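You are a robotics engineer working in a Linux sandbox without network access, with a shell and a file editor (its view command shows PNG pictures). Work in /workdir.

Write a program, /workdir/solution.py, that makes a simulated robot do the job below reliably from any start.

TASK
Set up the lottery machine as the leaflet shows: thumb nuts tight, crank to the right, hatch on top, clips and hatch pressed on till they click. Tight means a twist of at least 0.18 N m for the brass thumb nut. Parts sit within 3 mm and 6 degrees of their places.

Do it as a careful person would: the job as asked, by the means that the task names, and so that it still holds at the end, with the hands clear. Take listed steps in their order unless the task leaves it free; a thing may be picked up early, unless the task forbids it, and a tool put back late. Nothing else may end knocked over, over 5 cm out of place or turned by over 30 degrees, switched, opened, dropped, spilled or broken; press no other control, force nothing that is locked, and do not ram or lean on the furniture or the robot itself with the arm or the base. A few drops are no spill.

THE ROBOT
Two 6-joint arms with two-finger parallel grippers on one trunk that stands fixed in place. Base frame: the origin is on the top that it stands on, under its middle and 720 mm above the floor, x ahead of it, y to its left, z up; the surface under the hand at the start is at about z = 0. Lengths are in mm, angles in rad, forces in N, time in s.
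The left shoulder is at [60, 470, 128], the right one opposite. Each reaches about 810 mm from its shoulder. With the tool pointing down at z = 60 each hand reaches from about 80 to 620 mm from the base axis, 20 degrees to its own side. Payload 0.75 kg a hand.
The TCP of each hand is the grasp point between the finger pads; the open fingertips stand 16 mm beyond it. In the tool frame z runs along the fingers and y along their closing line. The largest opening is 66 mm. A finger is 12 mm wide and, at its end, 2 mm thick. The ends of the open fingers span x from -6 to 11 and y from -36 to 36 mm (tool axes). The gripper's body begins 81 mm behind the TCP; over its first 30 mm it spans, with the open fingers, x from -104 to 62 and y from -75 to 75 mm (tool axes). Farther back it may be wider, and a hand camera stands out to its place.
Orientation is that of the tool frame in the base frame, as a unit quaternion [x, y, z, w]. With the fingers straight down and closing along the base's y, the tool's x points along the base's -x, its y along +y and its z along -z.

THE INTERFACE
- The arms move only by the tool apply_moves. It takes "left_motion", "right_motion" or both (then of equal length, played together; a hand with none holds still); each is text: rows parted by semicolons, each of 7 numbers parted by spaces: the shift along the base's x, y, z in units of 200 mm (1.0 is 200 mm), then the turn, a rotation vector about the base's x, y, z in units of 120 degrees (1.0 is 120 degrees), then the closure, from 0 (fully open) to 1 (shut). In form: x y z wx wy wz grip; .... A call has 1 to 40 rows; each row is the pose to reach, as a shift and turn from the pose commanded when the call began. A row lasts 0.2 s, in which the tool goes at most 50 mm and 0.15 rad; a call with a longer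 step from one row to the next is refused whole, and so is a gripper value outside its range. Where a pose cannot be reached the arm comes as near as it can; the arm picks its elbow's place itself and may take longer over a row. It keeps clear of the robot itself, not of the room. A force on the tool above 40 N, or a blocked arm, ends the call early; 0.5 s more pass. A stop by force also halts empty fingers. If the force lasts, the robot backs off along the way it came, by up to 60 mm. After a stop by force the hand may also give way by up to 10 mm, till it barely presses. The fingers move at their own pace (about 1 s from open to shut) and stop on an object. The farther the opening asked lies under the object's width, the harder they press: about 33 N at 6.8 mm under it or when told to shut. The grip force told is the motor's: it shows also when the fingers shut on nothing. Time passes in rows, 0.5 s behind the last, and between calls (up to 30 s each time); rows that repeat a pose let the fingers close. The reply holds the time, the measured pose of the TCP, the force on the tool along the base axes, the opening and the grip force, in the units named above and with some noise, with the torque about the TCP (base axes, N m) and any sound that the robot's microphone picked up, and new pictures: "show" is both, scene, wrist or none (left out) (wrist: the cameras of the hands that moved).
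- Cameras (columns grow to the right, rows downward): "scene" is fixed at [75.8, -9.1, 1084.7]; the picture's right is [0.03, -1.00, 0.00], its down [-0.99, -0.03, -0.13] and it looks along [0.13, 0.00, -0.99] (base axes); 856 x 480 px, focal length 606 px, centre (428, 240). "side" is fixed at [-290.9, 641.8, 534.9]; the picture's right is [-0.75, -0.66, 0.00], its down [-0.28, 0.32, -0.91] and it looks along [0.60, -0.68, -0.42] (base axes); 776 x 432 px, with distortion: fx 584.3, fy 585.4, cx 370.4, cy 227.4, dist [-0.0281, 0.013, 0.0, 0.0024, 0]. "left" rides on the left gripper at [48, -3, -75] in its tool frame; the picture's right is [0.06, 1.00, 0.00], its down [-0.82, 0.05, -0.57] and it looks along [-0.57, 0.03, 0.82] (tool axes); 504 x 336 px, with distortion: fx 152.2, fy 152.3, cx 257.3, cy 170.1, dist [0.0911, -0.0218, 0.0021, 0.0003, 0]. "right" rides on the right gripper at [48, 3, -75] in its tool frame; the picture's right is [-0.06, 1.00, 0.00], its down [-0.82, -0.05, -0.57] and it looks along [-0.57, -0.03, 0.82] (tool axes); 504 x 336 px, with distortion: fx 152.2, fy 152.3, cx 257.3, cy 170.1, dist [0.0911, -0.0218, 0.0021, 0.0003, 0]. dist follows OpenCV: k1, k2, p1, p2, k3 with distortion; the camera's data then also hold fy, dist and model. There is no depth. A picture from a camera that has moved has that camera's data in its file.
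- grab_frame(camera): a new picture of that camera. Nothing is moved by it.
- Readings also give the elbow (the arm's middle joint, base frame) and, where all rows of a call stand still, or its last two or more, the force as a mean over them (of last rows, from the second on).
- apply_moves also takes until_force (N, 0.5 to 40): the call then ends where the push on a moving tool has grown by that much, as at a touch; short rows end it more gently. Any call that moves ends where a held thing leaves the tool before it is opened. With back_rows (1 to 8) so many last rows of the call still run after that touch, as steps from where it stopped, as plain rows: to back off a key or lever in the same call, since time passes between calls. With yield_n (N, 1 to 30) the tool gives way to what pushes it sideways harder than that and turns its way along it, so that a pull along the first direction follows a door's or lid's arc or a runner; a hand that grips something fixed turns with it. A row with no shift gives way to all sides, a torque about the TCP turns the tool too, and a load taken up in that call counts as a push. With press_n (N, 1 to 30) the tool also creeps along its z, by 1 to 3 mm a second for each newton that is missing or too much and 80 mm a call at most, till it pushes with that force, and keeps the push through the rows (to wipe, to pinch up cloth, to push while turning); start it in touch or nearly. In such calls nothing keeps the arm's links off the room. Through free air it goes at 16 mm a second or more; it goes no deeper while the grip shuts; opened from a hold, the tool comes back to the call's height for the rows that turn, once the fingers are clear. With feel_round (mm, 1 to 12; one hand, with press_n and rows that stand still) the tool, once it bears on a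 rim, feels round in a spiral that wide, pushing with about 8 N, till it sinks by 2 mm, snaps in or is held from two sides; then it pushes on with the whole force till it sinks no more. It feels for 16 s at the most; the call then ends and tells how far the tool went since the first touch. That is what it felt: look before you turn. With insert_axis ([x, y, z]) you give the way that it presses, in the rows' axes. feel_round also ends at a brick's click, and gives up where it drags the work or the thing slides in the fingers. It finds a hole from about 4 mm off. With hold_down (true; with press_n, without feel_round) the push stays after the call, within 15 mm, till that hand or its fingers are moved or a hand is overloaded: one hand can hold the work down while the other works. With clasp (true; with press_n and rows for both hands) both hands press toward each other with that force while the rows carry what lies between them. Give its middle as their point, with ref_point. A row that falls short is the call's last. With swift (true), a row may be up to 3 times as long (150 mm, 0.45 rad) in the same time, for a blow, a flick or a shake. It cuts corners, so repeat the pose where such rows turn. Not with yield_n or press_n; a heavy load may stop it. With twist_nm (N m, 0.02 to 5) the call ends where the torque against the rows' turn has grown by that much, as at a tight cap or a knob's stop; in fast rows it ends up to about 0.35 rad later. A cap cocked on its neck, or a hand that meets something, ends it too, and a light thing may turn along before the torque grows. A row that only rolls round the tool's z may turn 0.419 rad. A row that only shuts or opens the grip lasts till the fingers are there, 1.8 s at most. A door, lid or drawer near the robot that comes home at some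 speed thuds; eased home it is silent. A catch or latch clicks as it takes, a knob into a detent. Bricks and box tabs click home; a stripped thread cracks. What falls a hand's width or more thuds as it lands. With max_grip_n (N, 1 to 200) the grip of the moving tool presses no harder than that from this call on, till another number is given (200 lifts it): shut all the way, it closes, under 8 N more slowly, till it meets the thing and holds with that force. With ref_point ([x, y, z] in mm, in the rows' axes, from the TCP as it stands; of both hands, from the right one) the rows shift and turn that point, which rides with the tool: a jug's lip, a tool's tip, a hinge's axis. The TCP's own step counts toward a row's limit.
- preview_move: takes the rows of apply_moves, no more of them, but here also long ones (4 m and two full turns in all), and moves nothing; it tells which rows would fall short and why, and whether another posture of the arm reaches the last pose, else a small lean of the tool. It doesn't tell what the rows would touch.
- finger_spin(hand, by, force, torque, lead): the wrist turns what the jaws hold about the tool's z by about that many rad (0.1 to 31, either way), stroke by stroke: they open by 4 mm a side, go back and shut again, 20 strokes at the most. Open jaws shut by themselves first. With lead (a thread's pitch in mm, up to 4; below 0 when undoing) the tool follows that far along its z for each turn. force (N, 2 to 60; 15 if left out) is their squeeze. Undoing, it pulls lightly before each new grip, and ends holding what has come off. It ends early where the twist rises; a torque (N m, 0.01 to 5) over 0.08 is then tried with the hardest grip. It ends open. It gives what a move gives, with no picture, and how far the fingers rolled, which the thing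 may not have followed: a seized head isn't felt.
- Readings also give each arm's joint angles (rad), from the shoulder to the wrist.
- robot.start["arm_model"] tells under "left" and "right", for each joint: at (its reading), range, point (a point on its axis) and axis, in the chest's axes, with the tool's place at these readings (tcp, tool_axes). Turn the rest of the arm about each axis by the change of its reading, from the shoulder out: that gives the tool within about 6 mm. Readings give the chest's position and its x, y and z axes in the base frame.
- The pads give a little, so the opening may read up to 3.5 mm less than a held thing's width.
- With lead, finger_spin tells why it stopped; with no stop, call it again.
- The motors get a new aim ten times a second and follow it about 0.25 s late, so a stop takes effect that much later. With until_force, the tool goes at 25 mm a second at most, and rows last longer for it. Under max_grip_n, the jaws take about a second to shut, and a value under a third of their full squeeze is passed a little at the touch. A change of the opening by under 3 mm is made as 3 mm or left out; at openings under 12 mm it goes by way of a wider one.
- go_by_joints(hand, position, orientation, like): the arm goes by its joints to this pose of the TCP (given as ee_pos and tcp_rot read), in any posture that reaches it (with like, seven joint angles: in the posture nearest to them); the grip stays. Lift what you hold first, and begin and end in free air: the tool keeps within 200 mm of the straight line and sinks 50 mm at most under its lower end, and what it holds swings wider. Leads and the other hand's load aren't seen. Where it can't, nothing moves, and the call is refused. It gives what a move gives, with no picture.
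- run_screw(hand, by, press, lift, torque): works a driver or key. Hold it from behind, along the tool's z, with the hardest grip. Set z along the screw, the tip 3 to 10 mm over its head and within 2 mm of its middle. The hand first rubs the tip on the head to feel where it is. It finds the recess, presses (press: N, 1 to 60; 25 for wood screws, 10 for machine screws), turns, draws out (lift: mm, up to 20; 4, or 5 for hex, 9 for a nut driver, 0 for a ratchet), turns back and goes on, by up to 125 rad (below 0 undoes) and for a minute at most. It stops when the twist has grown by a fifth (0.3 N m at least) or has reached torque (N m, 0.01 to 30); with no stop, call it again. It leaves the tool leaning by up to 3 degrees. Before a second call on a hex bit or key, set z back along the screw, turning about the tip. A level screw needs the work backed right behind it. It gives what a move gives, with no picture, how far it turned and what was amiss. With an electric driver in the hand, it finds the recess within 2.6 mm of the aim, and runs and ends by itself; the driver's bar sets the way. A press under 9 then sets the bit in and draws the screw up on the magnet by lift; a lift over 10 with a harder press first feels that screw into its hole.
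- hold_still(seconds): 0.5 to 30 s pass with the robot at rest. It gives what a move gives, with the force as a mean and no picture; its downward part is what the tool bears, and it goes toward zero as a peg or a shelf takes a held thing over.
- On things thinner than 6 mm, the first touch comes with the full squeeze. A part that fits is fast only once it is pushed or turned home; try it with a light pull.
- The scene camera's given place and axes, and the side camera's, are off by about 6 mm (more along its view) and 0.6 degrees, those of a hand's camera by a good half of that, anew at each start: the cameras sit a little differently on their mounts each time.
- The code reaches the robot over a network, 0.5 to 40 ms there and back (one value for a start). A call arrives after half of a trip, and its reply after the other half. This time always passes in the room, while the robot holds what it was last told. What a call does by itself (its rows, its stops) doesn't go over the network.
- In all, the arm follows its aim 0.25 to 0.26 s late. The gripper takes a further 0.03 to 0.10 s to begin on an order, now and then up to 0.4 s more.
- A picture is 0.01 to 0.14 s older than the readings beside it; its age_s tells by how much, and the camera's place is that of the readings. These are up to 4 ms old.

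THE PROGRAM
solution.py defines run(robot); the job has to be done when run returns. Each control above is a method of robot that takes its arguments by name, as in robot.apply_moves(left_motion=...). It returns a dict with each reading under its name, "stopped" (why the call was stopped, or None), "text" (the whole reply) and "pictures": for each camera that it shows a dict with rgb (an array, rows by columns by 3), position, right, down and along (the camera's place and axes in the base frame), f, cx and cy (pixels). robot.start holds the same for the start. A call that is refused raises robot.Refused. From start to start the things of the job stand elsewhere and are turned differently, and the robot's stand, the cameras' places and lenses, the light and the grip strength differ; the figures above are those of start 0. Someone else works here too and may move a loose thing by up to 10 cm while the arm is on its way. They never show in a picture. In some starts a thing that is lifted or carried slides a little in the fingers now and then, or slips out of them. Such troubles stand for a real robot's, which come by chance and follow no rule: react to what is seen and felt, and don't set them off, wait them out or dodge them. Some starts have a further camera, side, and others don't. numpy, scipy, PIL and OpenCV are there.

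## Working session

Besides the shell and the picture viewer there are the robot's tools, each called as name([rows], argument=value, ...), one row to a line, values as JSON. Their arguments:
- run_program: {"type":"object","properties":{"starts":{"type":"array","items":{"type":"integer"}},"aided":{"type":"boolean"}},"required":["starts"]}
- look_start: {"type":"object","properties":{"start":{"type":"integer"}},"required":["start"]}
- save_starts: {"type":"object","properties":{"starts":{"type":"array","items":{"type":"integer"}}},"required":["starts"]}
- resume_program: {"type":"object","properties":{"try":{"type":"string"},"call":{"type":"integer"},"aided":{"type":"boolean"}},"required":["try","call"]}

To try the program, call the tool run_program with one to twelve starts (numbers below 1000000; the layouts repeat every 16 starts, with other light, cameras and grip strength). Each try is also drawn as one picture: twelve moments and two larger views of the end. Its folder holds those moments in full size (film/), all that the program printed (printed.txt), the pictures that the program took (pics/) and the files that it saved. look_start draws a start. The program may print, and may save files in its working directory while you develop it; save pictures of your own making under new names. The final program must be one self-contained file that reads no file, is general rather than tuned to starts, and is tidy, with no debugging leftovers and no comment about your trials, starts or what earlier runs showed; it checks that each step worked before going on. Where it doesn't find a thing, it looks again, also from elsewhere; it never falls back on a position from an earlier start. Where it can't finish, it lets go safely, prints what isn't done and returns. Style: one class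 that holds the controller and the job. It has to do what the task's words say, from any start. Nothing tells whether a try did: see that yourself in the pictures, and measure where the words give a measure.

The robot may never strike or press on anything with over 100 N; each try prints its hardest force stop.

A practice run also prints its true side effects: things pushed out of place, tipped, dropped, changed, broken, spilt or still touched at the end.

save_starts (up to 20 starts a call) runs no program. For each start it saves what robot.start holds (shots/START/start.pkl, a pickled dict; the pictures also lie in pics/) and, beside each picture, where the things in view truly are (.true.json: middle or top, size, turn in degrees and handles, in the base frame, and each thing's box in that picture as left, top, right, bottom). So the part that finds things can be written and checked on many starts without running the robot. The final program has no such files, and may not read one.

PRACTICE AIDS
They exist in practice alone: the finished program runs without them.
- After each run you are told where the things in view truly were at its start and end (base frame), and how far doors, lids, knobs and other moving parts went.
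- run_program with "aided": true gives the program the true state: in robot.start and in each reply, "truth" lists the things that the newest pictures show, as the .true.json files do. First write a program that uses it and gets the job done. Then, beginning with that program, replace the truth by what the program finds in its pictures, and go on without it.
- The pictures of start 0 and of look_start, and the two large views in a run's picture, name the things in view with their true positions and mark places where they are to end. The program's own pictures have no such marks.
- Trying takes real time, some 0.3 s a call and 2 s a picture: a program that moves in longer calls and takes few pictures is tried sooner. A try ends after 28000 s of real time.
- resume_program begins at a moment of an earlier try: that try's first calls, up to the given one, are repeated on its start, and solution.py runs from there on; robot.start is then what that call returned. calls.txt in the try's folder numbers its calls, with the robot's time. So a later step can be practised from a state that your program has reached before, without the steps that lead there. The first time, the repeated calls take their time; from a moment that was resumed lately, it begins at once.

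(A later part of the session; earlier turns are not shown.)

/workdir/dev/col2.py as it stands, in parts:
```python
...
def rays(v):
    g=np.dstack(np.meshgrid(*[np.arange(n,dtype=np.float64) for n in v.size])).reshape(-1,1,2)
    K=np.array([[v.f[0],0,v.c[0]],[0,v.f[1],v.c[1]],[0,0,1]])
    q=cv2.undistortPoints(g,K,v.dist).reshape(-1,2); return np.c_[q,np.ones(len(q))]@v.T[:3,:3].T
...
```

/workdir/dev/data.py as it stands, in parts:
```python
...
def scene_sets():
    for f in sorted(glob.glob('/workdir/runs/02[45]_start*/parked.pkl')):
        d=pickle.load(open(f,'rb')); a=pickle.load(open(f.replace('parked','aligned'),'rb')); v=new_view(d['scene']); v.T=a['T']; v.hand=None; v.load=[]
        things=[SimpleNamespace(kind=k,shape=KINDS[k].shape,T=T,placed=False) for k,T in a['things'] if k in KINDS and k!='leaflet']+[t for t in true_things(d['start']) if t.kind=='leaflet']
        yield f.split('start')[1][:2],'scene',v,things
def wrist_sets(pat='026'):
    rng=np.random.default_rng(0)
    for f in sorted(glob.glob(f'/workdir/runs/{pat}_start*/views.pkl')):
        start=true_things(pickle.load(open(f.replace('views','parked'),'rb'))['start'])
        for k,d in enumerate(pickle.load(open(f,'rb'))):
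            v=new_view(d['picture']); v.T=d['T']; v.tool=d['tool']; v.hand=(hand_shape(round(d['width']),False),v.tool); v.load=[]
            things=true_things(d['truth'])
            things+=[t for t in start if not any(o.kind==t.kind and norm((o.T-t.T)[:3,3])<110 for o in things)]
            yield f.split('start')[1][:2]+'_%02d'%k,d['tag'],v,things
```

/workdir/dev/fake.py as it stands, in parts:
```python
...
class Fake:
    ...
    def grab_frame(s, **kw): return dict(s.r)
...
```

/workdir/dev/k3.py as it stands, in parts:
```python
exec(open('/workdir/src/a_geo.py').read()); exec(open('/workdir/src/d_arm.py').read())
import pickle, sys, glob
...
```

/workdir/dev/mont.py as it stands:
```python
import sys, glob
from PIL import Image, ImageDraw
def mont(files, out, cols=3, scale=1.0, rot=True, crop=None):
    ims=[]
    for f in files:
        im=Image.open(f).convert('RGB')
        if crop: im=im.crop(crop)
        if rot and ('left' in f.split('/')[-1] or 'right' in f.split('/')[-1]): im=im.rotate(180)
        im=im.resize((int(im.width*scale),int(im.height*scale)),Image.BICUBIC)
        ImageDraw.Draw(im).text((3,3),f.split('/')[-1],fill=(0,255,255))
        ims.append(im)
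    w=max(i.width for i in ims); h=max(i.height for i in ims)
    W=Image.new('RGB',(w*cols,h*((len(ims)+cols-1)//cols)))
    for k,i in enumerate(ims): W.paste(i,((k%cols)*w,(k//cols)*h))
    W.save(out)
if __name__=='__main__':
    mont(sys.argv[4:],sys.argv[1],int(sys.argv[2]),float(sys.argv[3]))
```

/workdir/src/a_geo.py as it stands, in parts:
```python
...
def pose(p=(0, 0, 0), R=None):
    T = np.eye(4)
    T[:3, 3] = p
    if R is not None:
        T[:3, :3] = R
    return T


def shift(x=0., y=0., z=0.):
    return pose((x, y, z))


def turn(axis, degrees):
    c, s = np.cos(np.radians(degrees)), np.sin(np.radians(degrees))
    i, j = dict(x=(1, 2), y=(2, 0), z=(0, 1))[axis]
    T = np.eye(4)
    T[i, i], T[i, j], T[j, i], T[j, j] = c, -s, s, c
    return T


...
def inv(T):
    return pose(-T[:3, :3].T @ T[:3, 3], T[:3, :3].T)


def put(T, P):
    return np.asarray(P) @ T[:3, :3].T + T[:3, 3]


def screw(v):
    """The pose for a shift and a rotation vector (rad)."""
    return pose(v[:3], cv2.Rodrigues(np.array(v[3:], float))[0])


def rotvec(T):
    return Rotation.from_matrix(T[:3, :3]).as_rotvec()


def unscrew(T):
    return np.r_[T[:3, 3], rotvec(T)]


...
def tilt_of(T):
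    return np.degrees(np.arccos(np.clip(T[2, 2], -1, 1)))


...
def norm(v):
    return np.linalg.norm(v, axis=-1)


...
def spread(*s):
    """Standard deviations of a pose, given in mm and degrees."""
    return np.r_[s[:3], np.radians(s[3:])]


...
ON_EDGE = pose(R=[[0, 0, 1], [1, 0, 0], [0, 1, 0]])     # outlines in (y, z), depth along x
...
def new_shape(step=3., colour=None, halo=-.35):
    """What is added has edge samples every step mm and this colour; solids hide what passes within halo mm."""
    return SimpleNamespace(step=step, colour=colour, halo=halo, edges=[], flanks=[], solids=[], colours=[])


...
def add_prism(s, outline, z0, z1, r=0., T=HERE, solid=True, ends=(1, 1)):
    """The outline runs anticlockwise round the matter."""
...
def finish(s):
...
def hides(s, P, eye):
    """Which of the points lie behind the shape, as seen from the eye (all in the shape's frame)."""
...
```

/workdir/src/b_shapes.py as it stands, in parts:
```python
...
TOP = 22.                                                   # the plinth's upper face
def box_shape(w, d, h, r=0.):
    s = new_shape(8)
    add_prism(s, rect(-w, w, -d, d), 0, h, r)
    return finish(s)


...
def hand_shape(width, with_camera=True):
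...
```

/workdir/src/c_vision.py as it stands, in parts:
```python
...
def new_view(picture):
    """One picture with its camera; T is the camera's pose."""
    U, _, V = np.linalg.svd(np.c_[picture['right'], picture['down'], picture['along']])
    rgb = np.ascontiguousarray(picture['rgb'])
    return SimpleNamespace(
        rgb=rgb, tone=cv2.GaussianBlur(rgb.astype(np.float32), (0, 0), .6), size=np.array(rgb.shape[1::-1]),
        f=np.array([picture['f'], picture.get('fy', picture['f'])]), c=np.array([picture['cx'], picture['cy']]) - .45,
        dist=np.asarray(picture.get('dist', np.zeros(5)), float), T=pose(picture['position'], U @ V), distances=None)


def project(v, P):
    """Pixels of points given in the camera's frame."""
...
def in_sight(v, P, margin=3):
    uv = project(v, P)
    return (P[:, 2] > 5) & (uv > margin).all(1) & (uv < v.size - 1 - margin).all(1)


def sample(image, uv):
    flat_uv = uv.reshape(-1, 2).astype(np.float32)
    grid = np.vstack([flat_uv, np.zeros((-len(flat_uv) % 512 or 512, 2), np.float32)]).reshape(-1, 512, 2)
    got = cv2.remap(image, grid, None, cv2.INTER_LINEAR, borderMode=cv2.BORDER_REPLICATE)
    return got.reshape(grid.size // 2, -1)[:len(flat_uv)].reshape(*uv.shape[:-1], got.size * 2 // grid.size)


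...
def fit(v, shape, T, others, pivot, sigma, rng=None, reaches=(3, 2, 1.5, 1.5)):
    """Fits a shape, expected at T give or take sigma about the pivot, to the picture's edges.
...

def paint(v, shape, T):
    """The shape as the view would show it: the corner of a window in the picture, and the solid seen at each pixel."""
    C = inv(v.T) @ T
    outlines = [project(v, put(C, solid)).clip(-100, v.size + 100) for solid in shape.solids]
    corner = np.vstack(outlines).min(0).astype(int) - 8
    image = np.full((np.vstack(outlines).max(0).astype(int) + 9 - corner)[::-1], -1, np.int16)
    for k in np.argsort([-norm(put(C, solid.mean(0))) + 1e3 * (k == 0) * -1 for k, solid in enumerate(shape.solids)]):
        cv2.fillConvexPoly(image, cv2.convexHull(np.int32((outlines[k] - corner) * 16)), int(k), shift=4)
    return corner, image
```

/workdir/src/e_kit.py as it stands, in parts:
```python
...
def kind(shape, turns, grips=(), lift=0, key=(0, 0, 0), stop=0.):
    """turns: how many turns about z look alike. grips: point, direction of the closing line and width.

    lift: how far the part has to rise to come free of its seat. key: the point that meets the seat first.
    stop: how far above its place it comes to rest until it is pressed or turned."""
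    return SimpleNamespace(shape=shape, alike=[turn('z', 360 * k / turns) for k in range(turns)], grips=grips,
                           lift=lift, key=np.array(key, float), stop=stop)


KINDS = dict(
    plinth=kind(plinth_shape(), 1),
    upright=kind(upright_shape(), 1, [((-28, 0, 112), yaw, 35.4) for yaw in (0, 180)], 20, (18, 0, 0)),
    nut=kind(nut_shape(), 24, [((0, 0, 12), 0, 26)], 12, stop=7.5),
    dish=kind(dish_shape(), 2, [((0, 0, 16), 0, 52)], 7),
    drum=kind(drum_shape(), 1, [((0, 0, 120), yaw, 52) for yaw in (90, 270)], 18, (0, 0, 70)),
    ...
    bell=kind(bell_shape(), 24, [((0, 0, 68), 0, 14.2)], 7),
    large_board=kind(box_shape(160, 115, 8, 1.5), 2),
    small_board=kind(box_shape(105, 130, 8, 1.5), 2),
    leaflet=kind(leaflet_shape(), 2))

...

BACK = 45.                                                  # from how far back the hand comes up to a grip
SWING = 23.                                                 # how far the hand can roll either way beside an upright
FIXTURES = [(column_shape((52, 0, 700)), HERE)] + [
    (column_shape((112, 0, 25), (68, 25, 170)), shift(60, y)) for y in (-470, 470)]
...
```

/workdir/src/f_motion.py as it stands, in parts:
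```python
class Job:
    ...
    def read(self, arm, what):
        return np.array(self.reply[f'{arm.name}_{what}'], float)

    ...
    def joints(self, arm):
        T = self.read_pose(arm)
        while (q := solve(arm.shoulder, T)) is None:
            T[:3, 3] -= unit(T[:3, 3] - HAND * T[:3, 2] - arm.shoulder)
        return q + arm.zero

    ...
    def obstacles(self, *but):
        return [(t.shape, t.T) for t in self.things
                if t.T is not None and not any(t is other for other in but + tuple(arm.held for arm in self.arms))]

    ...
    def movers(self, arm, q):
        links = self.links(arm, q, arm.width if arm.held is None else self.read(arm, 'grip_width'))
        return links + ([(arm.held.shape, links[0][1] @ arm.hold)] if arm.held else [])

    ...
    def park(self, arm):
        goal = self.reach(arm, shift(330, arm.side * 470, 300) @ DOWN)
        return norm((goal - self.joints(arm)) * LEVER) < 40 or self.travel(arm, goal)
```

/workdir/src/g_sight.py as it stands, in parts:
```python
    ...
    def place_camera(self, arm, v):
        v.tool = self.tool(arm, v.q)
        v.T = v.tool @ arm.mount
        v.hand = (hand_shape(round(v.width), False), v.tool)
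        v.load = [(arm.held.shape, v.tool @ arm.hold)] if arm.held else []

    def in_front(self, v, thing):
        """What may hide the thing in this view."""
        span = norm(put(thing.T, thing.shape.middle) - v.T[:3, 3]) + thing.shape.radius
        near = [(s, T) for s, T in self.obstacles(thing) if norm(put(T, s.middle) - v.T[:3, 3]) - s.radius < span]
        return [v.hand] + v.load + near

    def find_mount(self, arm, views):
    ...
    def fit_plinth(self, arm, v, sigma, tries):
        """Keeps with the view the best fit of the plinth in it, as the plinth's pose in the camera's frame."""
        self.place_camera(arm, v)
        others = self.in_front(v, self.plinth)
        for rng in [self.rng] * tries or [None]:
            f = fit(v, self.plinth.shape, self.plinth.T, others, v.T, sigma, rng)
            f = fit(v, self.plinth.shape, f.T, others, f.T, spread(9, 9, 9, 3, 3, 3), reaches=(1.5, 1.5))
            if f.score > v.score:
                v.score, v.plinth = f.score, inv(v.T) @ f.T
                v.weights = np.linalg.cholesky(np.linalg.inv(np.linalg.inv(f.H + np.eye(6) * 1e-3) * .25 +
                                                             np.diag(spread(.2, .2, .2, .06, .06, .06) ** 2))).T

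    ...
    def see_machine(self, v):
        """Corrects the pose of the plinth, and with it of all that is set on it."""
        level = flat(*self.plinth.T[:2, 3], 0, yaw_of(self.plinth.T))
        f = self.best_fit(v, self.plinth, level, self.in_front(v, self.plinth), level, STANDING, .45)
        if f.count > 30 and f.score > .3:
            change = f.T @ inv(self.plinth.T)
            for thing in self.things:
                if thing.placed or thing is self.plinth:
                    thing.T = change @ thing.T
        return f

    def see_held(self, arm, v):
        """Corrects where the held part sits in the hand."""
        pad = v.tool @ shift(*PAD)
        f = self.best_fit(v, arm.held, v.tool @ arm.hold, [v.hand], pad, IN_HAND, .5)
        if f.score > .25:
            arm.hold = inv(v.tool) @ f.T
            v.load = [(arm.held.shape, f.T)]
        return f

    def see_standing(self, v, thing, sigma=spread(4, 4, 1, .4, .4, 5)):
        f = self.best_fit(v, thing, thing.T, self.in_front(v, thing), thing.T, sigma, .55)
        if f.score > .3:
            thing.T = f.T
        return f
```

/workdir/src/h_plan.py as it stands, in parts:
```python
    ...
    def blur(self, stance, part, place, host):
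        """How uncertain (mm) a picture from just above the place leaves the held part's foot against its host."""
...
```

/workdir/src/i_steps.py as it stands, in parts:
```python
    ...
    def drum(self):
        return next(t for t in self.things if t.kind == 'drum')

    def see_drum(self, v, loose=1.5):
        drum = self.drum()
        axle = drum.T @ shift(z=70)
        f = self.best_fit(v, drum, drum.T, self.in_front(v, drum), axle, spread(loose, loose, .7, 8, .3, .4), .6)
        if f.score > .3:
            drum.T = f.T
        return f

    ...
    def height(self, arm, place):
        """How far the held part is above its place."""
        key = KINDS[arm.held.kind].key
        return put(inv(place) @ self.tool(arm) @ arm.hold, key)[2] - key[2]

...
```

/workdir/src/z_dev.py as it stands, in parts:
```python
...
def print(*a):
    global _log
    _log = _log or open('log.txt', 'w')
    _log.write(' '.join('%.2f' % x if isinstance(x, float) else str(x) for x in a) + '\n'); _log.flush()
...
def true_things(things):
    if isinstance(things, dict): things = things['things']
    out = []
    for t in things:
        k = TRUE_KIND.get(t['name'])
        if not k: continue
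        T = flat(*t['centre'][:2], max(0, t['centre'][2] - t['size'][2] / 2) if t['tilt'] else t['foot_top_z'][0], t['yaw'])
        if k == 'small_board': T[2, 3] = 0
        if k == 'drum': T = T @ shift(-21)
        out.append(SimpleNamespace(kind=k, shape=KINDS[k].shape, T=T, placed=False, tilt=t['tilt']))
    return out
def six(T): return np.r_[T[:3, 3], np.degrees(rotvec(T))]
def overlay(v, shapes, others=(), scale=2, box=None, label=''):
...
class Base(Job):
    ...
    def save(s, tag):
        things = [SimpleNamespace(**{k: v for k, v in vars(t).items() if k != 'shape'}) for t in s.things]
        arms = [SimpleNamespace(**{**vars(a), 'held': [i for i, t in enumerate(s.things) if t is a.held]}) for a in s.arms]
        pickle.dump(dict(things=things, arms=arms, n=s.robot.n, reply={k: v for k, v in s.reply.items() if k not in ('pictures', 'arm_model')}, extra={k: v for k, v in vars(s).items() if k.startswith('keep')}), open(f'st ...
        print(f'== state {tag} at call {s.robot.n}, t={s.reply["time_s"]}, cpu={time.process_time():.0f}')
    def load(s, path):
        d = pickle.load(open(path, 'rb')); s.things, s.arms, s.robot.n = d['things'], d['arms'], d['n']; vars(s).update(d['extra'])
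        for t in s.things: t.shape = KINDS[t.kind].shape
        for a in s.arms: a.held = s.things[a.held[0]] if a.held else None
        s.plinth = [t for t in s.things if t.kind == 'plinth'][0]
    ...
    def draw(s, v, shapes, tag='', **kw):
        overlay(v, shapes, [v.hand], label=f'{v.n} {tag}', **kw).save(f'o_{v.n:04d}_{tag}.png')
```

View /workdir/tmp/m.png

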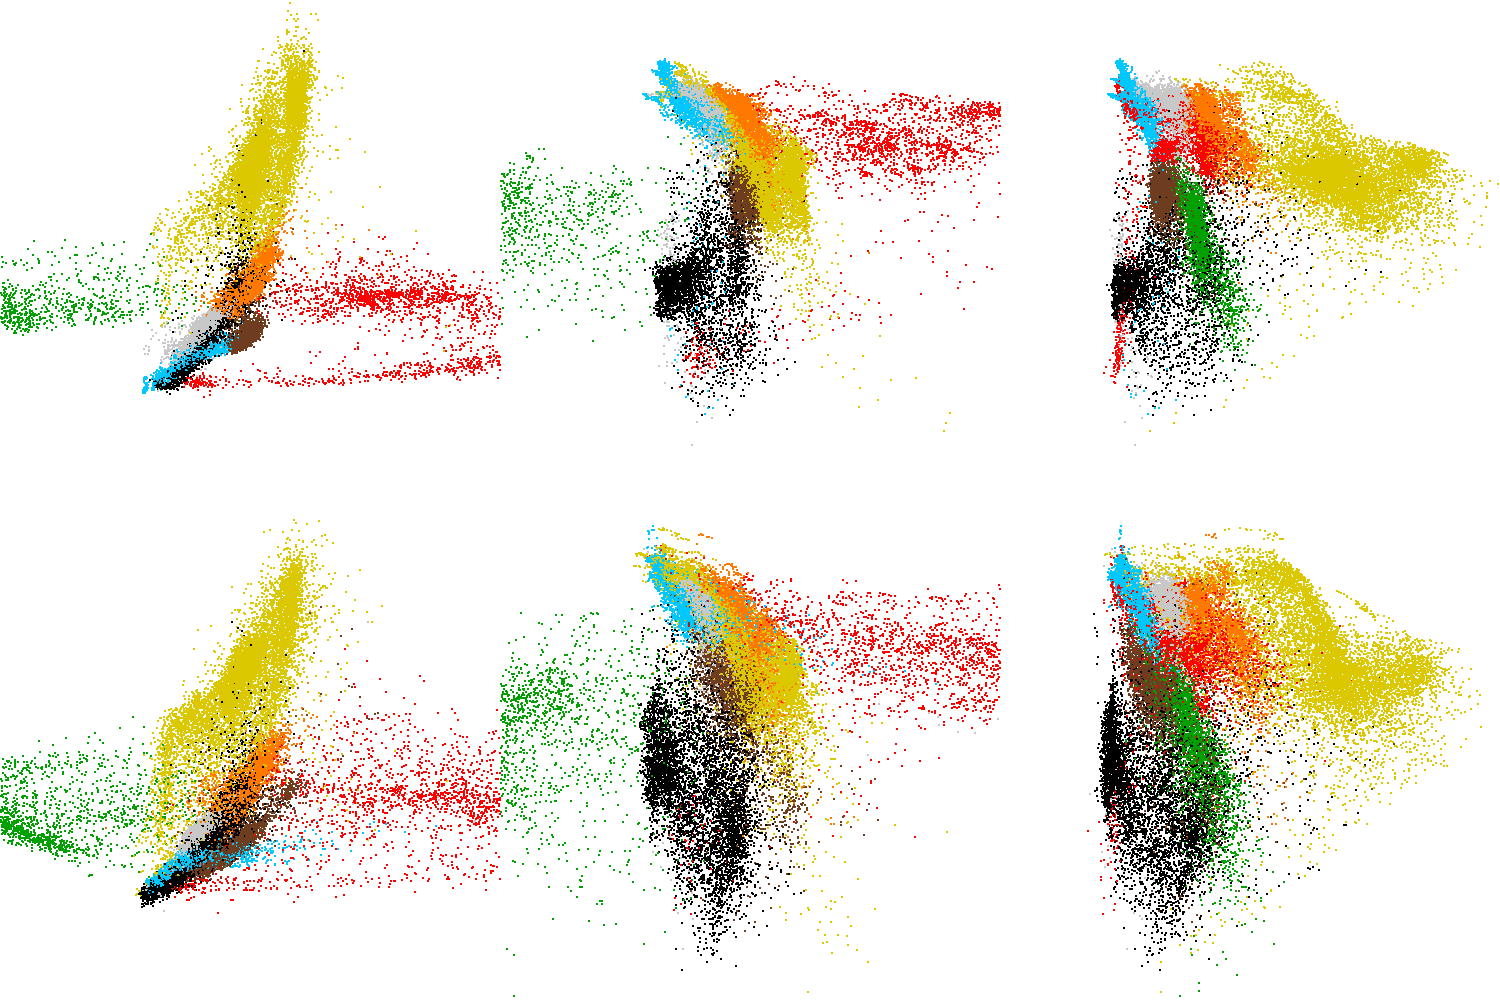

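```bash
cd /workdir; cat > dev/col4.py <<'E'
import pickle,numpy as np
out=pickle.load(open('/workdir/tmp/colours.pkl','rb')); np.set_printoptions(precision=2,suppress=True,linewidth=200)
def feat(p,ref):
    x=np.log((p+10)/(ref+10)); b=x[:,1]-x[:,2]; return np.c_[x[:,0]-x[:,1]-.4*b,b,np.log((p.max(1)+10)/(ref.max()+10))]
D={}
for key in out:
    if key[:2] in (('brass','plinth'),('beech','sign')): continue
    F=np.vstack([feat(p,ref) for _,ref,tr,p in out[key]]); F=F[np.random.default_rng(0).integers(len(F),size=4000)]
    D.setdefault(key[:2],[]).append(F)
D={k:np.vstack(v) for k,v in D.items()}
M=[]
for k,F in D.items():
    lo,m,hi=np.percentile(F,[16,50,84],axis=0); print(k,m,(hi-lo)/2)
C=(('table',(0,0,-.03),(.025,.07,.14)),('white',(0,-.2,-.02),(.04,.06,.14)),('beech',(.06,.22,-.14),(.035,.1,.2)),
('walnut',(.15,-.05,-.54),(.04,.09,.16)),('red',(.85,.08,-.28),(.3,.16,.2)),('green',(-.85,.13,-.8),(.25,.1,.25)),
('brass',(-.16,.8,-.35),(.08,.24,.28)),('black',(.02,-.15,-1.15),(.06,.17,.28)))
def P(F):
    L=np.array([(1+(((F-m)/s)**2).sum(1)/8)**-5.5/np.prod(s) for _,m,s in C]); L[0]*=2; return L/(L.sum(0)+1e-4)
print([c[0] for c in C])
for k,F in D.items(): print('%-24s'%str(k),P(F).mean(1))
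E
python3 dev/col4.py
```

```text
('table', '') [ 0.   -0.   -0.02] [0.02 0.06 0.11]
('walnut', 'plinth') [ 0.15 -0.05 -0.53] [0.03 0.07 0.14]
('brass', 'nut') [-0.15  0.76 -0.41] [0.06 0.16 0.24]
('brass', 'hatch') [-0.18  0.78 -0.34] [0.06 0.25 0.31]
('brass', 'bell') [-0.12  1.   -0.43] [0.09 0.33 0.16]
('beech', 'upright') [ 0.07  0.21 -0.12] [0.03 0.11 0.17]
('red', 'drum') [ 0.83  0.08 -0.27] [0.49 0.18 0.17]
('green', 'dish') [-0.88  0.13 -0.79] [0.26 0.08 0.26]
('white', 'sign') [ 0.   -0.16  0.  ] [0.06 0.07 0.14]
('white', 'leaflet') [-0.   -0.21 -0.03] [0.04 0.08 0.27]
('black', 'clip') [ 0.01 -0.23 -1.05] [0.03 0.12 0.18]
('black', 'bell') [ 0.04  0.09 -1.13] [0.04 0.2  0.39]
['table', 'white', 'beech', 'walnut', 'red', 'green', 'brass', 'black']
('table', '')            [0.83 0.05 0.05 0.01 0.   0.   0.   0.06]
('walnut', 'plinth')     [0.01 0.03 0.03 0.86 0.01 0.   0.01 0.06]
('brass', 'nut')         [0.01 0.   0.02 0.   0.   0.   0.95 0.01]
('brass', 'hatch')       [0.02 0.02 0.02 0.   0.01 0.   0.93 0.  ]
('brass', 'bell')        [0.02 0.   0.08 0.   0.   0.   0.89 0.01]
('beech', 'upright')     [0.13 0.   0.83 0.01 0.01 0.   0.02 0.01]
('red', 'drum')          [0.01 0.01 0.02 0.02 0.91 0.   0.   0.03]
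('green', 'dish')        [0.   0.   0.   0.   0.01 0.96 0.02 0.01]
('white', 'sign')        [0.18 0.7  0.01 0.08 0.02 0.   0.   0.01]
('white', 'leaflet')     [0.09 0.67 0.02 0.1  0.04 0.01 0.   0.06]
('black', 'clip')        [0.01 0.01 0.01 0.02 0.   0.   0.   0.95]
('black', 'bell')        [0.02 0.01 0.08 0.04 0.   0.01 0.07 0.77]
```

```bash
cd /workdir; python3 - <<'E'
p='src/c_vision.py'; s=open(p).read()
s=s[:s.index('def paint(v')]
s=s.replace("T=pose(picture['position'], U @ V), distances=None)","T=pose(picture['position'], U @ V),\n        robot=[], load=[], distances=None, tints=None)")
s+='''# ---------------------------------------------------------------- finding things by colour and outline
# Middle and spread of each colour against the table's: redder, yellower and brighter (logarithms).
COLOURS = dict(table=((0, 0, -.03), (.025, .07, .14)), white=((0, -.2, -.02), (.04, .06, .14)),
               beech=((.06, .22, -.14), (.035, .1, .2)), walnut=((.15, -.05, -.54), (.04, .09, .16)),
               red=((.85, .08, -.28), (.3, .16, .2)), green=((-.85, .13, -.8), (.25, .1, .25)),
               brass=((-.16, .8, -.35), (.08, .24, .28)), black=((.02, -.15, -1.15), (.06, .17, .28)))


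def on_level(v, uv, z):
    """Where the rays through these pixels come down to a height."""
    lens = np.array([[v.f[0], 0, v.c[0]], [0, v.f[1], v.c[1]], [0, 0, 1]])
    q = cv2.undistortPoints(np.array(uv, float).reshape(-1, 1, 2), lens, v.dist).reshape(-1, 2)
    rays = np.c_[q, np.ones(len(q))] @ v.T[:3, :3].T
    return v.T[:3, 3] + rays * max(v.T[2, 3] - z, 1) / np.maximum(-rays[:, 2:], .05)


def tints(v):
    """How likely each pixel shows each colour, and under 'open' whether it looks past the robot."""
    if v.tints is None:
        u, w = np.meshgrid(*[np.arange(2, n, 4) for n in v.size])
        P = on_level(v, np.dstack([u, w]), 0)
        blocked = np.zeros(len(P), bool)
        for shape, T in v.robot + v.load:
            blocked |= hides(shape, put(inv(T), P), put(inv(T), v.T[:3, 3]))
        table = v.tone[w, u].reshape(-1, 3)[~blocked & (np.abs(P[:, :2] - (250, 0)) < (230, 560)).all(1)]
        table = table if len(table) > 50 else v.tone.reshape(-1, 3)
        table = table[np.argsort(table.sum(1))][int(.55 * len(table)):int(.85 * len(table))].mean(0) + 10
        r, g, b = np.log((v.tone + 10) / table).transpose(2, 0, 1)
        x = np.dstack([r - g - .4 * (g - b), g - b, np.log((v.tone.max(2) + 10) / table.max())])
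        odds = {name: (1 + (((x - middle) / sigma) ** 2).sum(2) / 8) ** -5.5 / np.prod(sigma)
                for name, (middle, sigma) in COLOURS.items()}
        total = sum(odds.values()) + odds['table'] + 1e-4
        free = 1 - cv2.resize(np.uint8(blocked.reshape(u.shape)), v.size, interpolation=cv2.INTER_NEAREST)
        v.tints = dict({name: np.float32(odds[name] / total * free) for name in odds}, open=np.float32(free))
    return v.tints


def paint(v, shape, T):
    """The shape as the view would show it: the corner of a window in the picture, and the solid seen at each pixel."""
    C = inv(v.T) @ T
    outlines = [project(v, put(C, solid)).clip(-150, v.size + 150) for solid in shape.solids]
    corner = np.vstack(outlines).min(0).astype(int) - 8
    image = np.full((np.vstack(outlines).max(0).astype(int) + 9 - corner)[::-1], -1, np.int16)
    for k in np.argsort([-norm(put(C, solid.mean(0))) - 1e3 * (colour == 'walnut')
                         for solid, colour in zip(shape.solids, shape.colours)]):
        cv2.fillConvexPoly(image, cv2.convexHull(np.int32((outlines[k] - corner) * 16)), int(k), shift=4)
    return corner, image


def window(image, corner, size):
    """A cut from the image, with zeros beyond its borders."""
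    return cv2.warpAffine(image, np.c_[np.eye(2), -np.asarray(corner)], [int(n) for n in size], flags=cv2.INTER_NEAREST)


def unexplained(v, known):
    """The tints without what the known (shape, pose) pairs cover; things may lie on the plinth's slab."""
    free = np.ones(v.size[::-1], np.float32)
    for shape, T in known:
        if in_sight(v, put(inv(v.T) @ T, shape.skin)).any():
            corner, image = paint(v, shape, T)
            free *= 1 - window(np.float32(image >= (shape.colours[0] == 'walnut')), -corner, v.size)
    free = cv2.erode(free, np.ones((3, 3)))
    return {name: tint * free for name, tint in tints(v).items()}


def match(v, maps, shape, T, reach=0):
    """How well the shape's colours fill its outline and end there, at the best shift within reach; and that shift."""
    corner, image = paint(v, shape, T)
    colours, body = np.array(shape.colours + [None])[image], np.uint8(image >= 0)
    rim = cv2.dilate(body, np.ones((11, 11))) > cv2.dilate(body, np.ones((3, 3)))
    parts = {name: colours == name for name in set(shape.colours) - {None}}

    def total(name, mask):
        cut = window(maps[name], corner - reach, np.array(mask.shape[::-1]) + 2 * reach)
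        return cv2.matchTemplate(cut, np.float32(mask), cv2.TM_CCORR)

    def share(hits, mask):
        return hits / np.maximum(total('open', mask), .35 * mask.sum() + 1)

    score = share(sum(total(*part) for part in parts.items()), sum(parts.values()))
    score -= share(total(shape.colours[0], rim), rim)
    return score.max(), np.array(np.unravel_index(score.argmax(), score.shape)[::-1]) - reach


def blobs(v, maps, shape, near, within, count):
    """The pixels at which patches of the shape's main colour and size show."""
    main = shape.solids[0] if shape.colours[0] in ('white', 'walnut') else shape.corners
    size = np.sort(np.ptp(main, axis=0))[1:].mean() / 2
    x, y = np.meshgrid(np.arange(-80, 660, size / 5), np.arange(-660, 660, size / 5))
    P = put(inv(v.T), np.dstack([x, y, np.full(x.shape, min(size, 60))]).reshape(-1, 3))
    uv = project(v, P).clip(-9, 9999)
    tint = (sample(cv2.blur(maps[shape.colours[0]], (3, 3)), uv)[:, 0] * in_sight(v, P)).reshape(x.shape)
    blob = cv2.GaussianBlur(tint, (0, 0), 2.5) - .7 * cv2.GaussianBlur(tint, (0, 0), 7)
    peak = (blob == cv2.dilate(blob, np.ones((7, 7)))) & (blob > .07) & (np.hypot(x - near[0], y - near[1]) < within)
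    return uv[peak.ravel()][np.argsort(-blob[peak])[:count]]


def lowest(shape, T):
    return (shape.corners @ T[2, :3]).min() + T[2, 3]


def guesses(v, maps, kind, rests, pixels):
    """Poses of a part that rests so at one of these pixels, with how well their colours match; the best first."""
    shape, found = kind.shape, []
    for rest in rests:
        middle = put(rest, shape.centroid)
        for uv in pixels:
            at = on_level(v, uv, middle[2] + 6)[0]
            reach = int(min(60, .5 * shape.radius * v.f[0] / norm(at - v.T[:3, 3]))) + 2
            for yaw in range(0, 360 // len(kind.alike) if tilt_of(rest) < 1 else 360, 15):
                T = turn('z', yaw) @ pose(-middle) @ rest
                score, slip = match(v, maps, shape, pose(at) @ T, reach)
                found.append((score, pose(on_level(v, uv + slip, at[2])[0]) @ T))
    return sorted(found, key=lambda guess: -guess[0])


def resting_poses(shape, alike):
    """The ways in which a shape can lie on a level top, the upright one first."""
    planes, ups = ConvexHull(shape.corners).equations, [np.array([0, 0, 1.])]
    for plane in planes:
        foot = shape.centroid - (plane[:3] @ shape.centroid + plane[3]) * plane[:3]
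        if (planes[:, :3] @ foot + planes[:, 3]).max() < 1e-3 and all(-plane[:3] @ put(A, up) < .97 for A in alike for up in ups):
            ups.append(-plane[:3])
    turns = [pose(R=Rotation.align_vectors([0, 0, 1], up)[0].as_matrix()) for up in ups]
    return [shift(z=-lowest(shape, T)) @ T for T in turns]
'''
open(p,'w').write(s)

p='src/e_kit.py'; s=open(p).read()
s=s.replace('''    return SimpleNamespace(shape=shape, alike=[turn('z', 360 * k / turns) for k in range(turns)], grips=grips,
                           lift=lift, key=np.array(key, float), stop=stop)''','''    alike = [turn('z', 360 * k / turns) for k in range(turns)]
    return SimpleNamespace(shape=shape, alike=alike, rests=resting_poses(shape, alike)[:None if grips else 1],
                           grips=grips, lift=lift, key=np.array(key, float), stop=stop)''')
s=s.replace('''    large_board=kind(box_shape(160, 115, 8, 1.5), 2),
    small_board=kind(box_shape(105, 130, 8, 1.5), 2),
''','''    holder=kind(box_shape(12, 9, 22), 2),
''')
s=s.replace("BACK = 45. ","BOARD = 8.                                                  # the thickness of the parts' boards\nBACK = 45. ")
open(p,'w').write(s)

p='src/g_sight.py'; s=open(p).read()
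s=s.replace("        v.hand = (hand_shape(round(v.width), False), v.tool)\n","        v.robot = [(hand_shape(round(v.width), False), v.tool)]\n")
s=s.replace('''    def in_front(self, v, thing):
        """What may hide the thing in this view."""
        span = norm(put(thing.T, thing.shape.middle) - v.T[:3, 3]) + thing.shape.radius
        near = [(s, T) for s, T in self.obstacles(thing) if norm(put(T, s.middle) - v.T[:3, 3]) - s.radius < span]
        return [v.hand] + v.load + near
''','''    def overview(self):
        v = new_view(self.robot.grab_frame(camera='scene')['pictures']['scene'])
        v.robot = FIXTURES[1:] + [link for arm in self.arms for link in self.movers(arm, self.joints(arm))]
        return v

    def in_front(self, v, thing, T):
        """What may hide the thing in this view, were it at T."""
        eye, end = v.T[:3, 3], put(T, thing.shape.middle)
        line = np.linspace(eye, end, 50)
        return [(s, B) for s, B in v.robot + v.load + self.obstacles(thing)
                if norm(line - put(B, s.middle)).min() < s.radius + thing.shape.radius]
''')
s=s.replace("self.in_front(v, self.plinth)\n","self.in_front(v, self.plinth, self.plinth.T)\n").replace("self.in_front(v, self.plinth), level","self.in_front(v, self.plinth, level), level").replace("self.in_front(v, thing), thing.T","self.in_front(v, thing, thing.T), thing.T").replace("[v.hand], pad","v.robot, pad")
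s+='''
    # ------------------------------------------------------------ finding the things
    def on_plinth(self, point):
        return self.plinth.T is not None and (np.abs(put(inv(self.plinth.T), point)[:2]) < (120, 95)).all()

    def refine(self, v, maps, thing, T, loose):
        """Fits a thing that lies about at T, level on the table, a board or the plinth, or else leaning."""
        shape, eye, middle = thing.shape, v.T[:3, 3], put(T, thing.shape.centroid)
        up = max((put(A, rest[2, :3]) for rest in KINDS[thing.kind].rests for A in KINDS[thing.kind].alike), key=T[2, :3].dot)
        level = pose(middle) @ screw(np.r_[0, 0, 0, rotation_onto(T[:3, :3] @ up, (0, 0, 1))]) @ pose(-middle) @ T
        part, others, fits = bool(KINDS[thing.kind].grips), self.in_front(v, thing, T), []
        for floor in (0,) if not part else (TOP, TOP + 8) if self.on_plinth(middle) else (BOARD, 0):
            along = pose((eye - middle) * (floor - lowest(shape, level)) / (eye - middle)[2])
            fits.append(fit(v, shape, along @ level, others, along @ pose(middle), spread(loose, loose, .7, .3, .3, 6), self.rng))
        best = max(fits, key=lambda f: f.score)
        for start in (best.T, T) if part and best.score < .7 else ():
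            f = fit(v, shape, start, others, pose(put(start, shape.centroid)), spread(3, 3, 3, 9, 9, 4), self.rng)
            best = f if f.score > max(best.score, max(f.score for f in fits) + .07) else best
        best.cover = match(v, maps, shape, best.T)[0]
        best.quality = min(best.score, .8) * min(best.cover + .1, .8) * (best.count > 12)
        return best

    def find(self, v, thing, near=(250, 0), within=700):
        """Searches a view for a thing; gives its best fit, or None."""
        maps, kind = unexplained(v, self.obstacles(thing)), KINDS[thing.kind]
        model = SimpleNamespace(shape=thing.shape, alike=kind.alike)
        pixels, best = blobs(v, maps, thing.shape, near, within, 5), None
        for rests in (kind.rests[:1], kind.rests[1:]):
            tried = []
            for score, T in guesses(v, maps, model, rests, pixels):
                if score > .3 and len(tried) < 6 and not any(self.alike(thing, T, other, 8, 20) for other in tried):
                    tried.append(T)
                    f = self.refine(v, maps, thing, T, 2 + thing.shape.radius / 25)
                    best = f if not best or f.quality > best.quality else best
            if best and best.quality > FOUND and not thing.tumbled:
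                break
        return best

    def alike(self, thing, A, B, mm, degrees):
        """Whether the thing looks about the same at these two poses."""
        turns = KINDS[thing.kind].alike
        angle = tilt_of(inv(A) @ B) if len(turns) > 2 else np.degrees(min(norm(rotvec(inv(A) @ B @ t)) for t in turns))
        return angle < degrees and norm(put(A - B, thing.shape.centroid)) < mm
'''
open(p,'w').write(s)
p='src/i_steps.py'; s=open(p).read()
s=s.replace("self.in_front(v, drum), axle","self.in_front(v, drum, drum.T), axle")
open(p,'w').write(s)
p='src/a_geo.py'; s=open(p).read()
s=s.replace('''def unscrew(T):''','''def rotation_onto(a, b):
    return Rotation.align_vectors(b, a)[0].as_rotvec()


def unscrew(T):''')
open(p,'w').write(s)
p='src/c_vision.py'; s=open(p).read()
s=s.replace("pose(R=Rotation.align_vectors([0, 0, 1], up)[0].as_matrix())","screw(np.r_[0, 0, 0, rotation_onto(up, (0, 0, 1))])")
s=s.replace("def on_level(","FOUND = .3                                                  # edge score times colour match of a thing that is there\n\n\ndef on_level(").replace(")))\n\n\nFOUND",")))\nFOUND")
open(p,'w').write(s)
p='src/z_dev.py'; s=open(p).read()
s=s.replace("        if not k: continue\n","        if k not in KINDS: continue\n").replace("placed=False, tilt","placed=False, tumbled=False, tilt").replace("overlay(v, shapes, [v.hand]","overlay(v, shapes, v.robot")
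open(p,'w').write(s)
p='dev/data.py'; s=open(p).read()
s=s.replace("v.hand=None; v.load=[]","v.robot=FIXTURES[1:]").replace("v.hand=(hand_shape(round(d['width']),False),v.tool); v.load=[]","v.robot=[(hand_shape(round(d['width']),False),v.tool)]")
open(p,'w').write(s)
E
echo 'def run(robot): pass' > dev/r.py; ./mk dev/x3.py dev/r.py
cat > dev/d1.py <<'E'
from data import *
from fake import Fake
print({k:[round(tilt_of(r)) for r in K.rests] for k,K in KINDS.items()})
ORDER=['plinth','leaflet','drum','dish','bell','hatch','nut','nut','upright','upright','sign','clip','clip']
s=Base(Fake(0))
for a in s.arms: s.park(a)
for name,tag,v,truth in scene_sets():
    if len(sys.argv)>1 and name not in sys.argv[1:]: continue
    d=pickle.load(open(glob.glob(f'/workdir/runs/02[45]_start{name}/parked.pkl')[0],'rb')); aligned=v.T; v.T=new_view(d['scene']).T
    s.things=[SimpleNamespace(kind=k,shape=KINDS[k].shape,T=None,placed=False,tumbled=False) for k in ORDER]; s.plinth=s.things[0]; out=[]; t0=time.time()
    for t in s.things:
        f=s.find(v,t)
        if f is None: out.append(t.kind+' NONE'); continue
        if f.quality>FOUND: t.T=f.T
        W=inv(s.plinth.T)@f.T; P=[x for x in truth if x.kind=='plinth'][0].T
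        x=min([x for x in truth if x.kind==t.kind],key=lambda x:norm((inv(P)@x.T-W)[:3,3])); D=inv(inv(P)@x.T)@W
        ok=s.alike(t,inv(P)@x.T,W,12,8)
        out.append('%s %.2f/%.2f'%(t.kind[:3],f.score,f.cover)+('' if ok and f.quality>FOUND else ' !!%s'%six(D).round()))
    print(name,'%.0fs'%(time.time()-t0),' '.join(out))
    overlay(v,[(t.shape,t.T) for t in s.things if t.T is not None],scale=1.5).save(f'/workdir/tmp/d{name}.png')
E
cd tmp; python3 ../dev/d1.py
```

```text
{'plinth': [0], 'upright': [0, 101, 116, 101, 90], 'nut': [0, 90, 180, 46], 'dish': [0, 90, 90, 180], 'drum': [0, 112, 68, 90, 90, 90, 90, 123, 45, 90, 135, 105, 75, 45, 90, 75, 105, 135, 180, 90, 51, 51, 115, 115], 'clip': [0, 90, 90, 180], 'hatch': [0, 125, 90, 180], 'sign': [0, 90, 77, 77, 90, 180], 'bell': [0, 100, 180], 'holder': [0], 'leaflet': [0]}
16 24s pli 0.60/0.84 lea 0.46/0.30 !![  0.  12.   2.   0.  -0. 180.] dru 0.62/0.87 dis 0.55/0.85 bel 0.50/0.51 !![-63. -55. -11.  10.   5. -81.] hat 0.44/0.70 !![-65. -47.   2.   0.  -0.  91.] nut 0.72/0.68 nut 0.66/0.66 upr 0.60/0.71 upr 0.55/0.71 sig 0.51/0.38 !![-521.  108.    3.    9.   11.  -91.] cli 0.75/0.69 cli 0.43/0.47 !![265. 256.   1.   0.  -0. 105.]
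17 21s pli 0.63/0.87 lea 0.48/0.38 !![  -2.    3.    1.    0.   -0. -180.] dru 0.66/0.88 dis 0.61/0.86 bel 0.72/0.63 hat 0.66/0.81 nut 0.69/0.71 nut 0.69/0.71 upr 0.58/0.74 upr 0.57/0.66 sig 0.52/0.30 !![-141.   70.    4.   21.    1.   -1.] cli 0.71/0.73 cli 0.66/0.66
18 24s pli 0.67/0.81 lea 0.64/0.63 dru 0.67/0.85 dis 0.63/0.88 bel 0.62/0.62 hat 0.65/0.87 nut 0.73/0.75 nut 0.72/0.73 upr 0.69/0.48 upr 0.62/0.48 sig 0.34/0.45 !![-966. -299.   -3.   -0.    0.  -84.] cli 0.66/0.72 cli 0.55/0.35 !![ 281. -131.   -0.   15.   12.  -96.]
19 22s pli 0.59/0.89 lea 0.42/0.40 !![   7.   61.    1.    0.   -0. -180.] dru 0.68/0.89 dis 0.69/0.89 bel 0.76/0.70 hat 0.65/0.91 nut 0.72/0.82 nut 0.70/0.79 upr 0.64/0.73 upr 0.63/0.73 sig 0.50/0.34 !![-179.   74.    4.   -7.  -30.  177.] cli 0.71/0.75 cli 0.70/0.78
20 22s pli 0.64/0.83 lea 0.54/0.43 !![   3.   47.    1.    0.   -0. -180.] dru 0.64/0.85 dis 0.67/0.88 bel 0.56/0.49 !![  -4.    2.   -1.   13.    6. -135.] hat 0.70/0.83 nut 0.77/0.73 nut 0.71/0.75 upr 0.66/0.69 upr 0.59/0.61 sig 0.61/0.26 !![-328.   69.    6.   -0.  -34.  177.] cli 0.74/0.71 cli 0.44/0.64 !![-193. -206.   -7.   18.    1.  178.]
21 21s pli 0.61/0.81 lea 0.58/0.63 dru 0.68/0.89 dis 0.79/0.94 bel 0.59/0.57 hat 0.69/0.87 nut 0.73/0.79 nut 0.70/0.82 upr 0.64/0.51 upr 0.61/0.51 sig 0.24/0.26 !![-1028.    49.   141.   127.  -127.     0.] cli 0.69/0.80 cli 0.68/0.78
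22 22s pli 0.66/0.86 lea 0.47/0.54 !![-118.  114.    2.    0.    0.   91.] dru 0.67/0.88 dis 0.63/0.90 bel 0.61/0.63 hat 0.63/0.86 nut 0.77/0.74 nut 0.70/0.73 upr 0.58/0.67 upr 0.65/0.58 sig 0.60/0.28 !![-241.   92.    6.    1.   34. -176.] cli 0.70/0.71 cli 0.44/0.62 !![-294. -209.   -5.   27.    1.  178.]Traceback (most recent call last):
  File "/workdir/tmp/../dev/d1.py", line 16, in <module>
    x=min([x for x in truth if x.kind==t.kind],key=lambda x:norm((inv(P)@x.T-W)[:3,3])); D=inv(inv(P)@x.T)@W
ValueError: min() iterable argument is empty
```

```bash
cd /workdir/tmp; cat > ../dev/d2.py <<'E'
from data import *
k=0
for name,tag,v,truth in scene_sets():
    if name not in ('16','18','20','22'): continue
    t=tints(v); pal=dict(table=(200,200,200),walnut=(110,60,30),brass=(220,200,0),beech=(255,120,0),red=(255,0,0),green=(0,160,0),white=(0,200,255),black=(0,0,90))
    im=sum(t[n][...,None]*np.array(c) for n,c in pal.items()); Image.fromarray(np.uint8(im)).save(f'c{name}.png')
    overlay(v,[(t.shape,t.T) for t in truth if t.kind in ('leaflet',)],scale=1).save(f'e{name}.png')
E
python3 ../dev/d2.py; python3 ../dev/mont.py m.png 2 0.95 e16.png c16.png e18.png c18.png e22.png c22.png
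```

```text
(no output)
```

View /workdir/tmp/m.png

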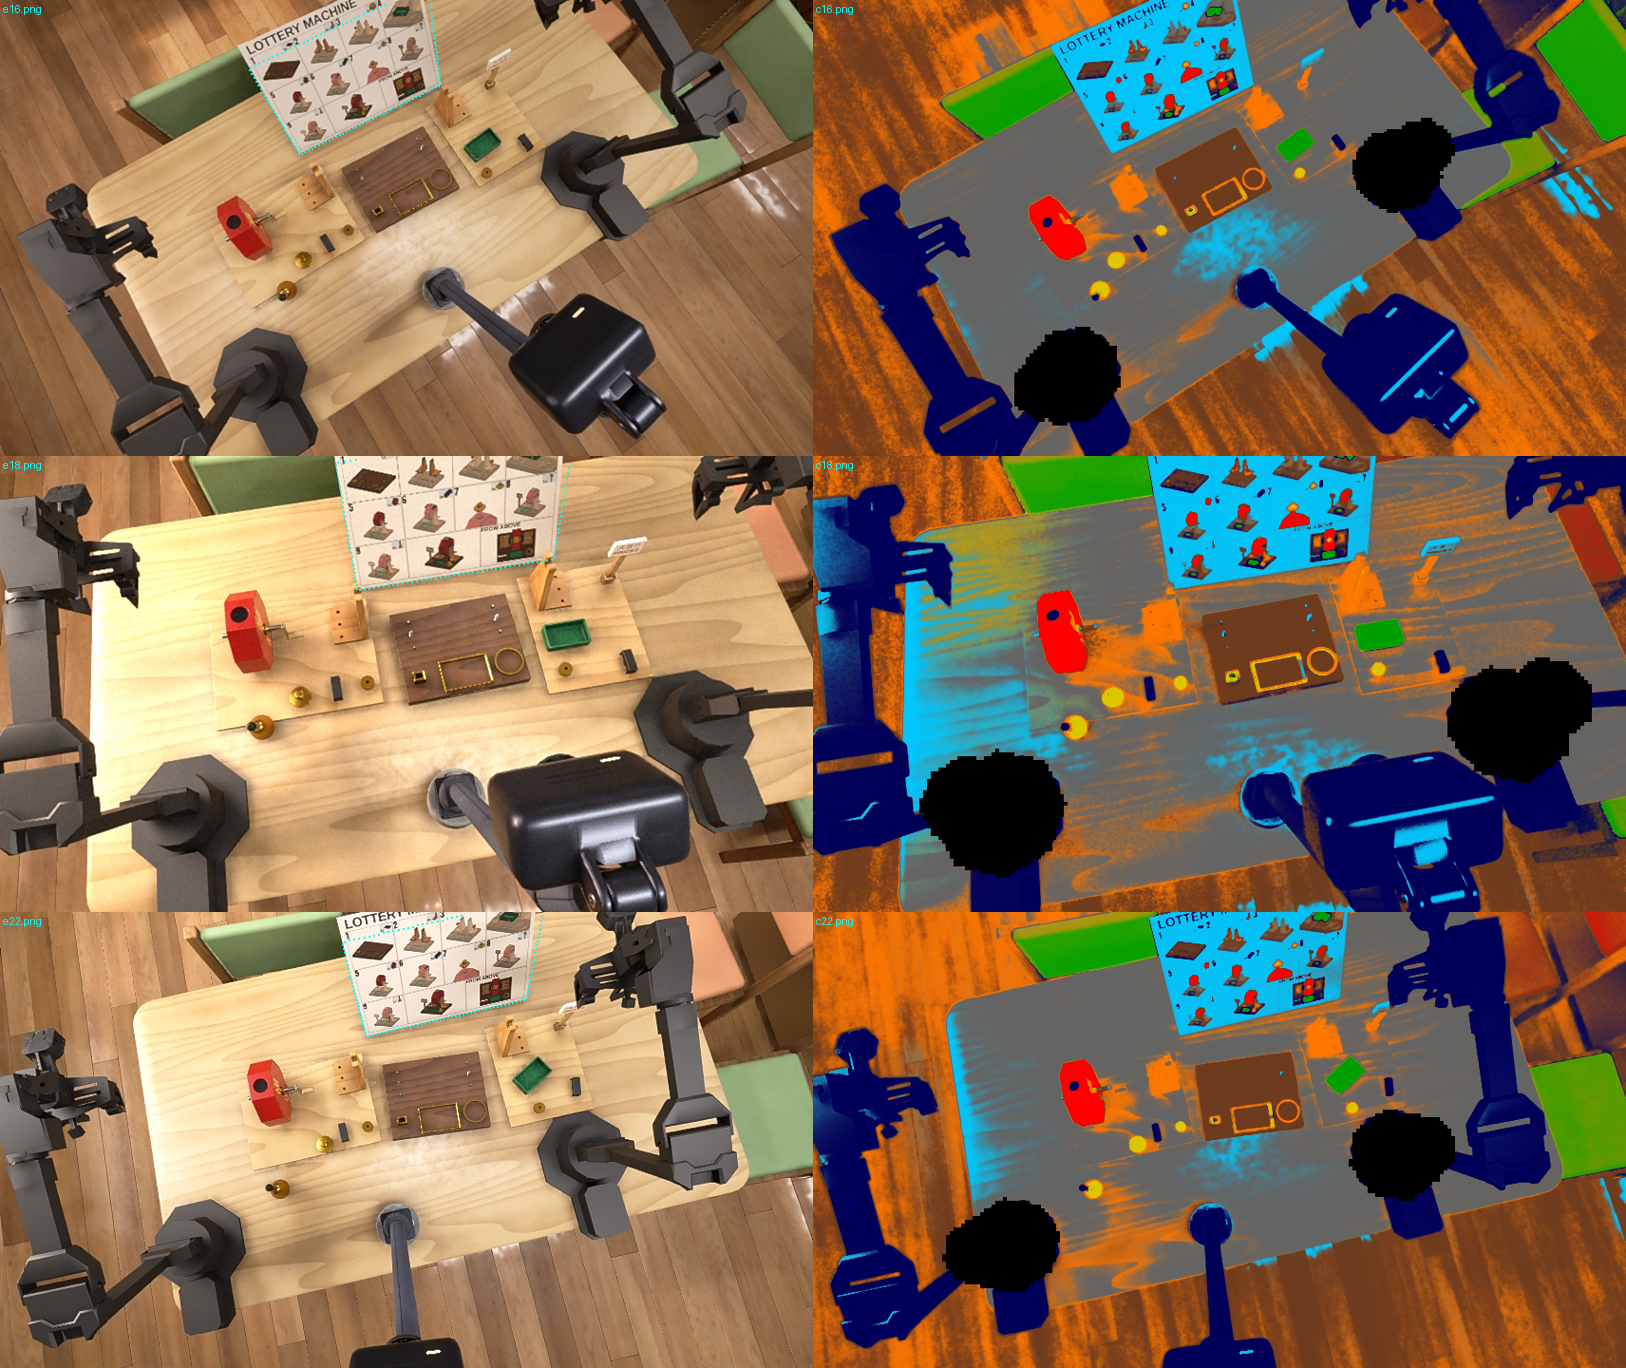

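```bash
cd /workdir/tmp; cat > ../dev/d3.py <<'E'
from data import *
sets=[(v,[t for t in truth if t.kind=='leaflet'][0]) for n,tag,v,truth in scene_sets() if n in ('16','17','19','20','24','25')]
for apex in (20,30,35,40,45,50,60):
  for front in (-96,):
    s=new_shape(10,'white'); add_prism(s,[(front,0),(96,0),(apex,265)],-210,210,T=ON_EDGE); finish(s)
    print(apex,front,[round(fit(v,s,t.T,[],t.T,spread(2,2,1,.2,.2,.5)).score,2) for v,t in sets],[round(float(match(v,tints(v),s,t.T)[0]),2) for v,t in sets])
E
python3 ../dev/d3.py | sed 's/np.float64//g'
```

```text
20 -96 [(0.61), (0.57), (0.64), (0.69), (0.55), (0.72)] [0.48, 0.4, 0.41, 0.4, 0.46, 0.49]
30 -96 [(0.62), (0.53), (0.55), (0.59), (0.55), (0.63)] [0.52, 0.43, 0.46, 0.45, 0.49, 0.51]
35 -96 [(0.64), (0.6), (0.58), (0.58), (0.56), (0.67)] [0.51, 0.42, 0.44, 0.42, 0.46, 0.49]
40 -96 [(0.71), (0.66), (0.64), (0.65), (0.59), (0.7)] [0.49, 0.41, 0.43, 0.4, 0.46, 0.48]
45 -96 [(0.79), (0.72), (0.71), (0.75), (0.65), (0.73)] [0.55, 0.49, 0.5, 0.48, 0.53, 0.55]
50 -96 [(0.55), (0.58), (0.61), (0.59), (0.55), (0.7)] [0.65, 0.62, 0.65, 0.58, 0.64, 0.62]
60 -96 [(0.5), (0.58), (0.52), (0.56), (0.49), (0.6)] [0.71, 0.69, 0.69, 0.62, 0.66, 0.62]
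```

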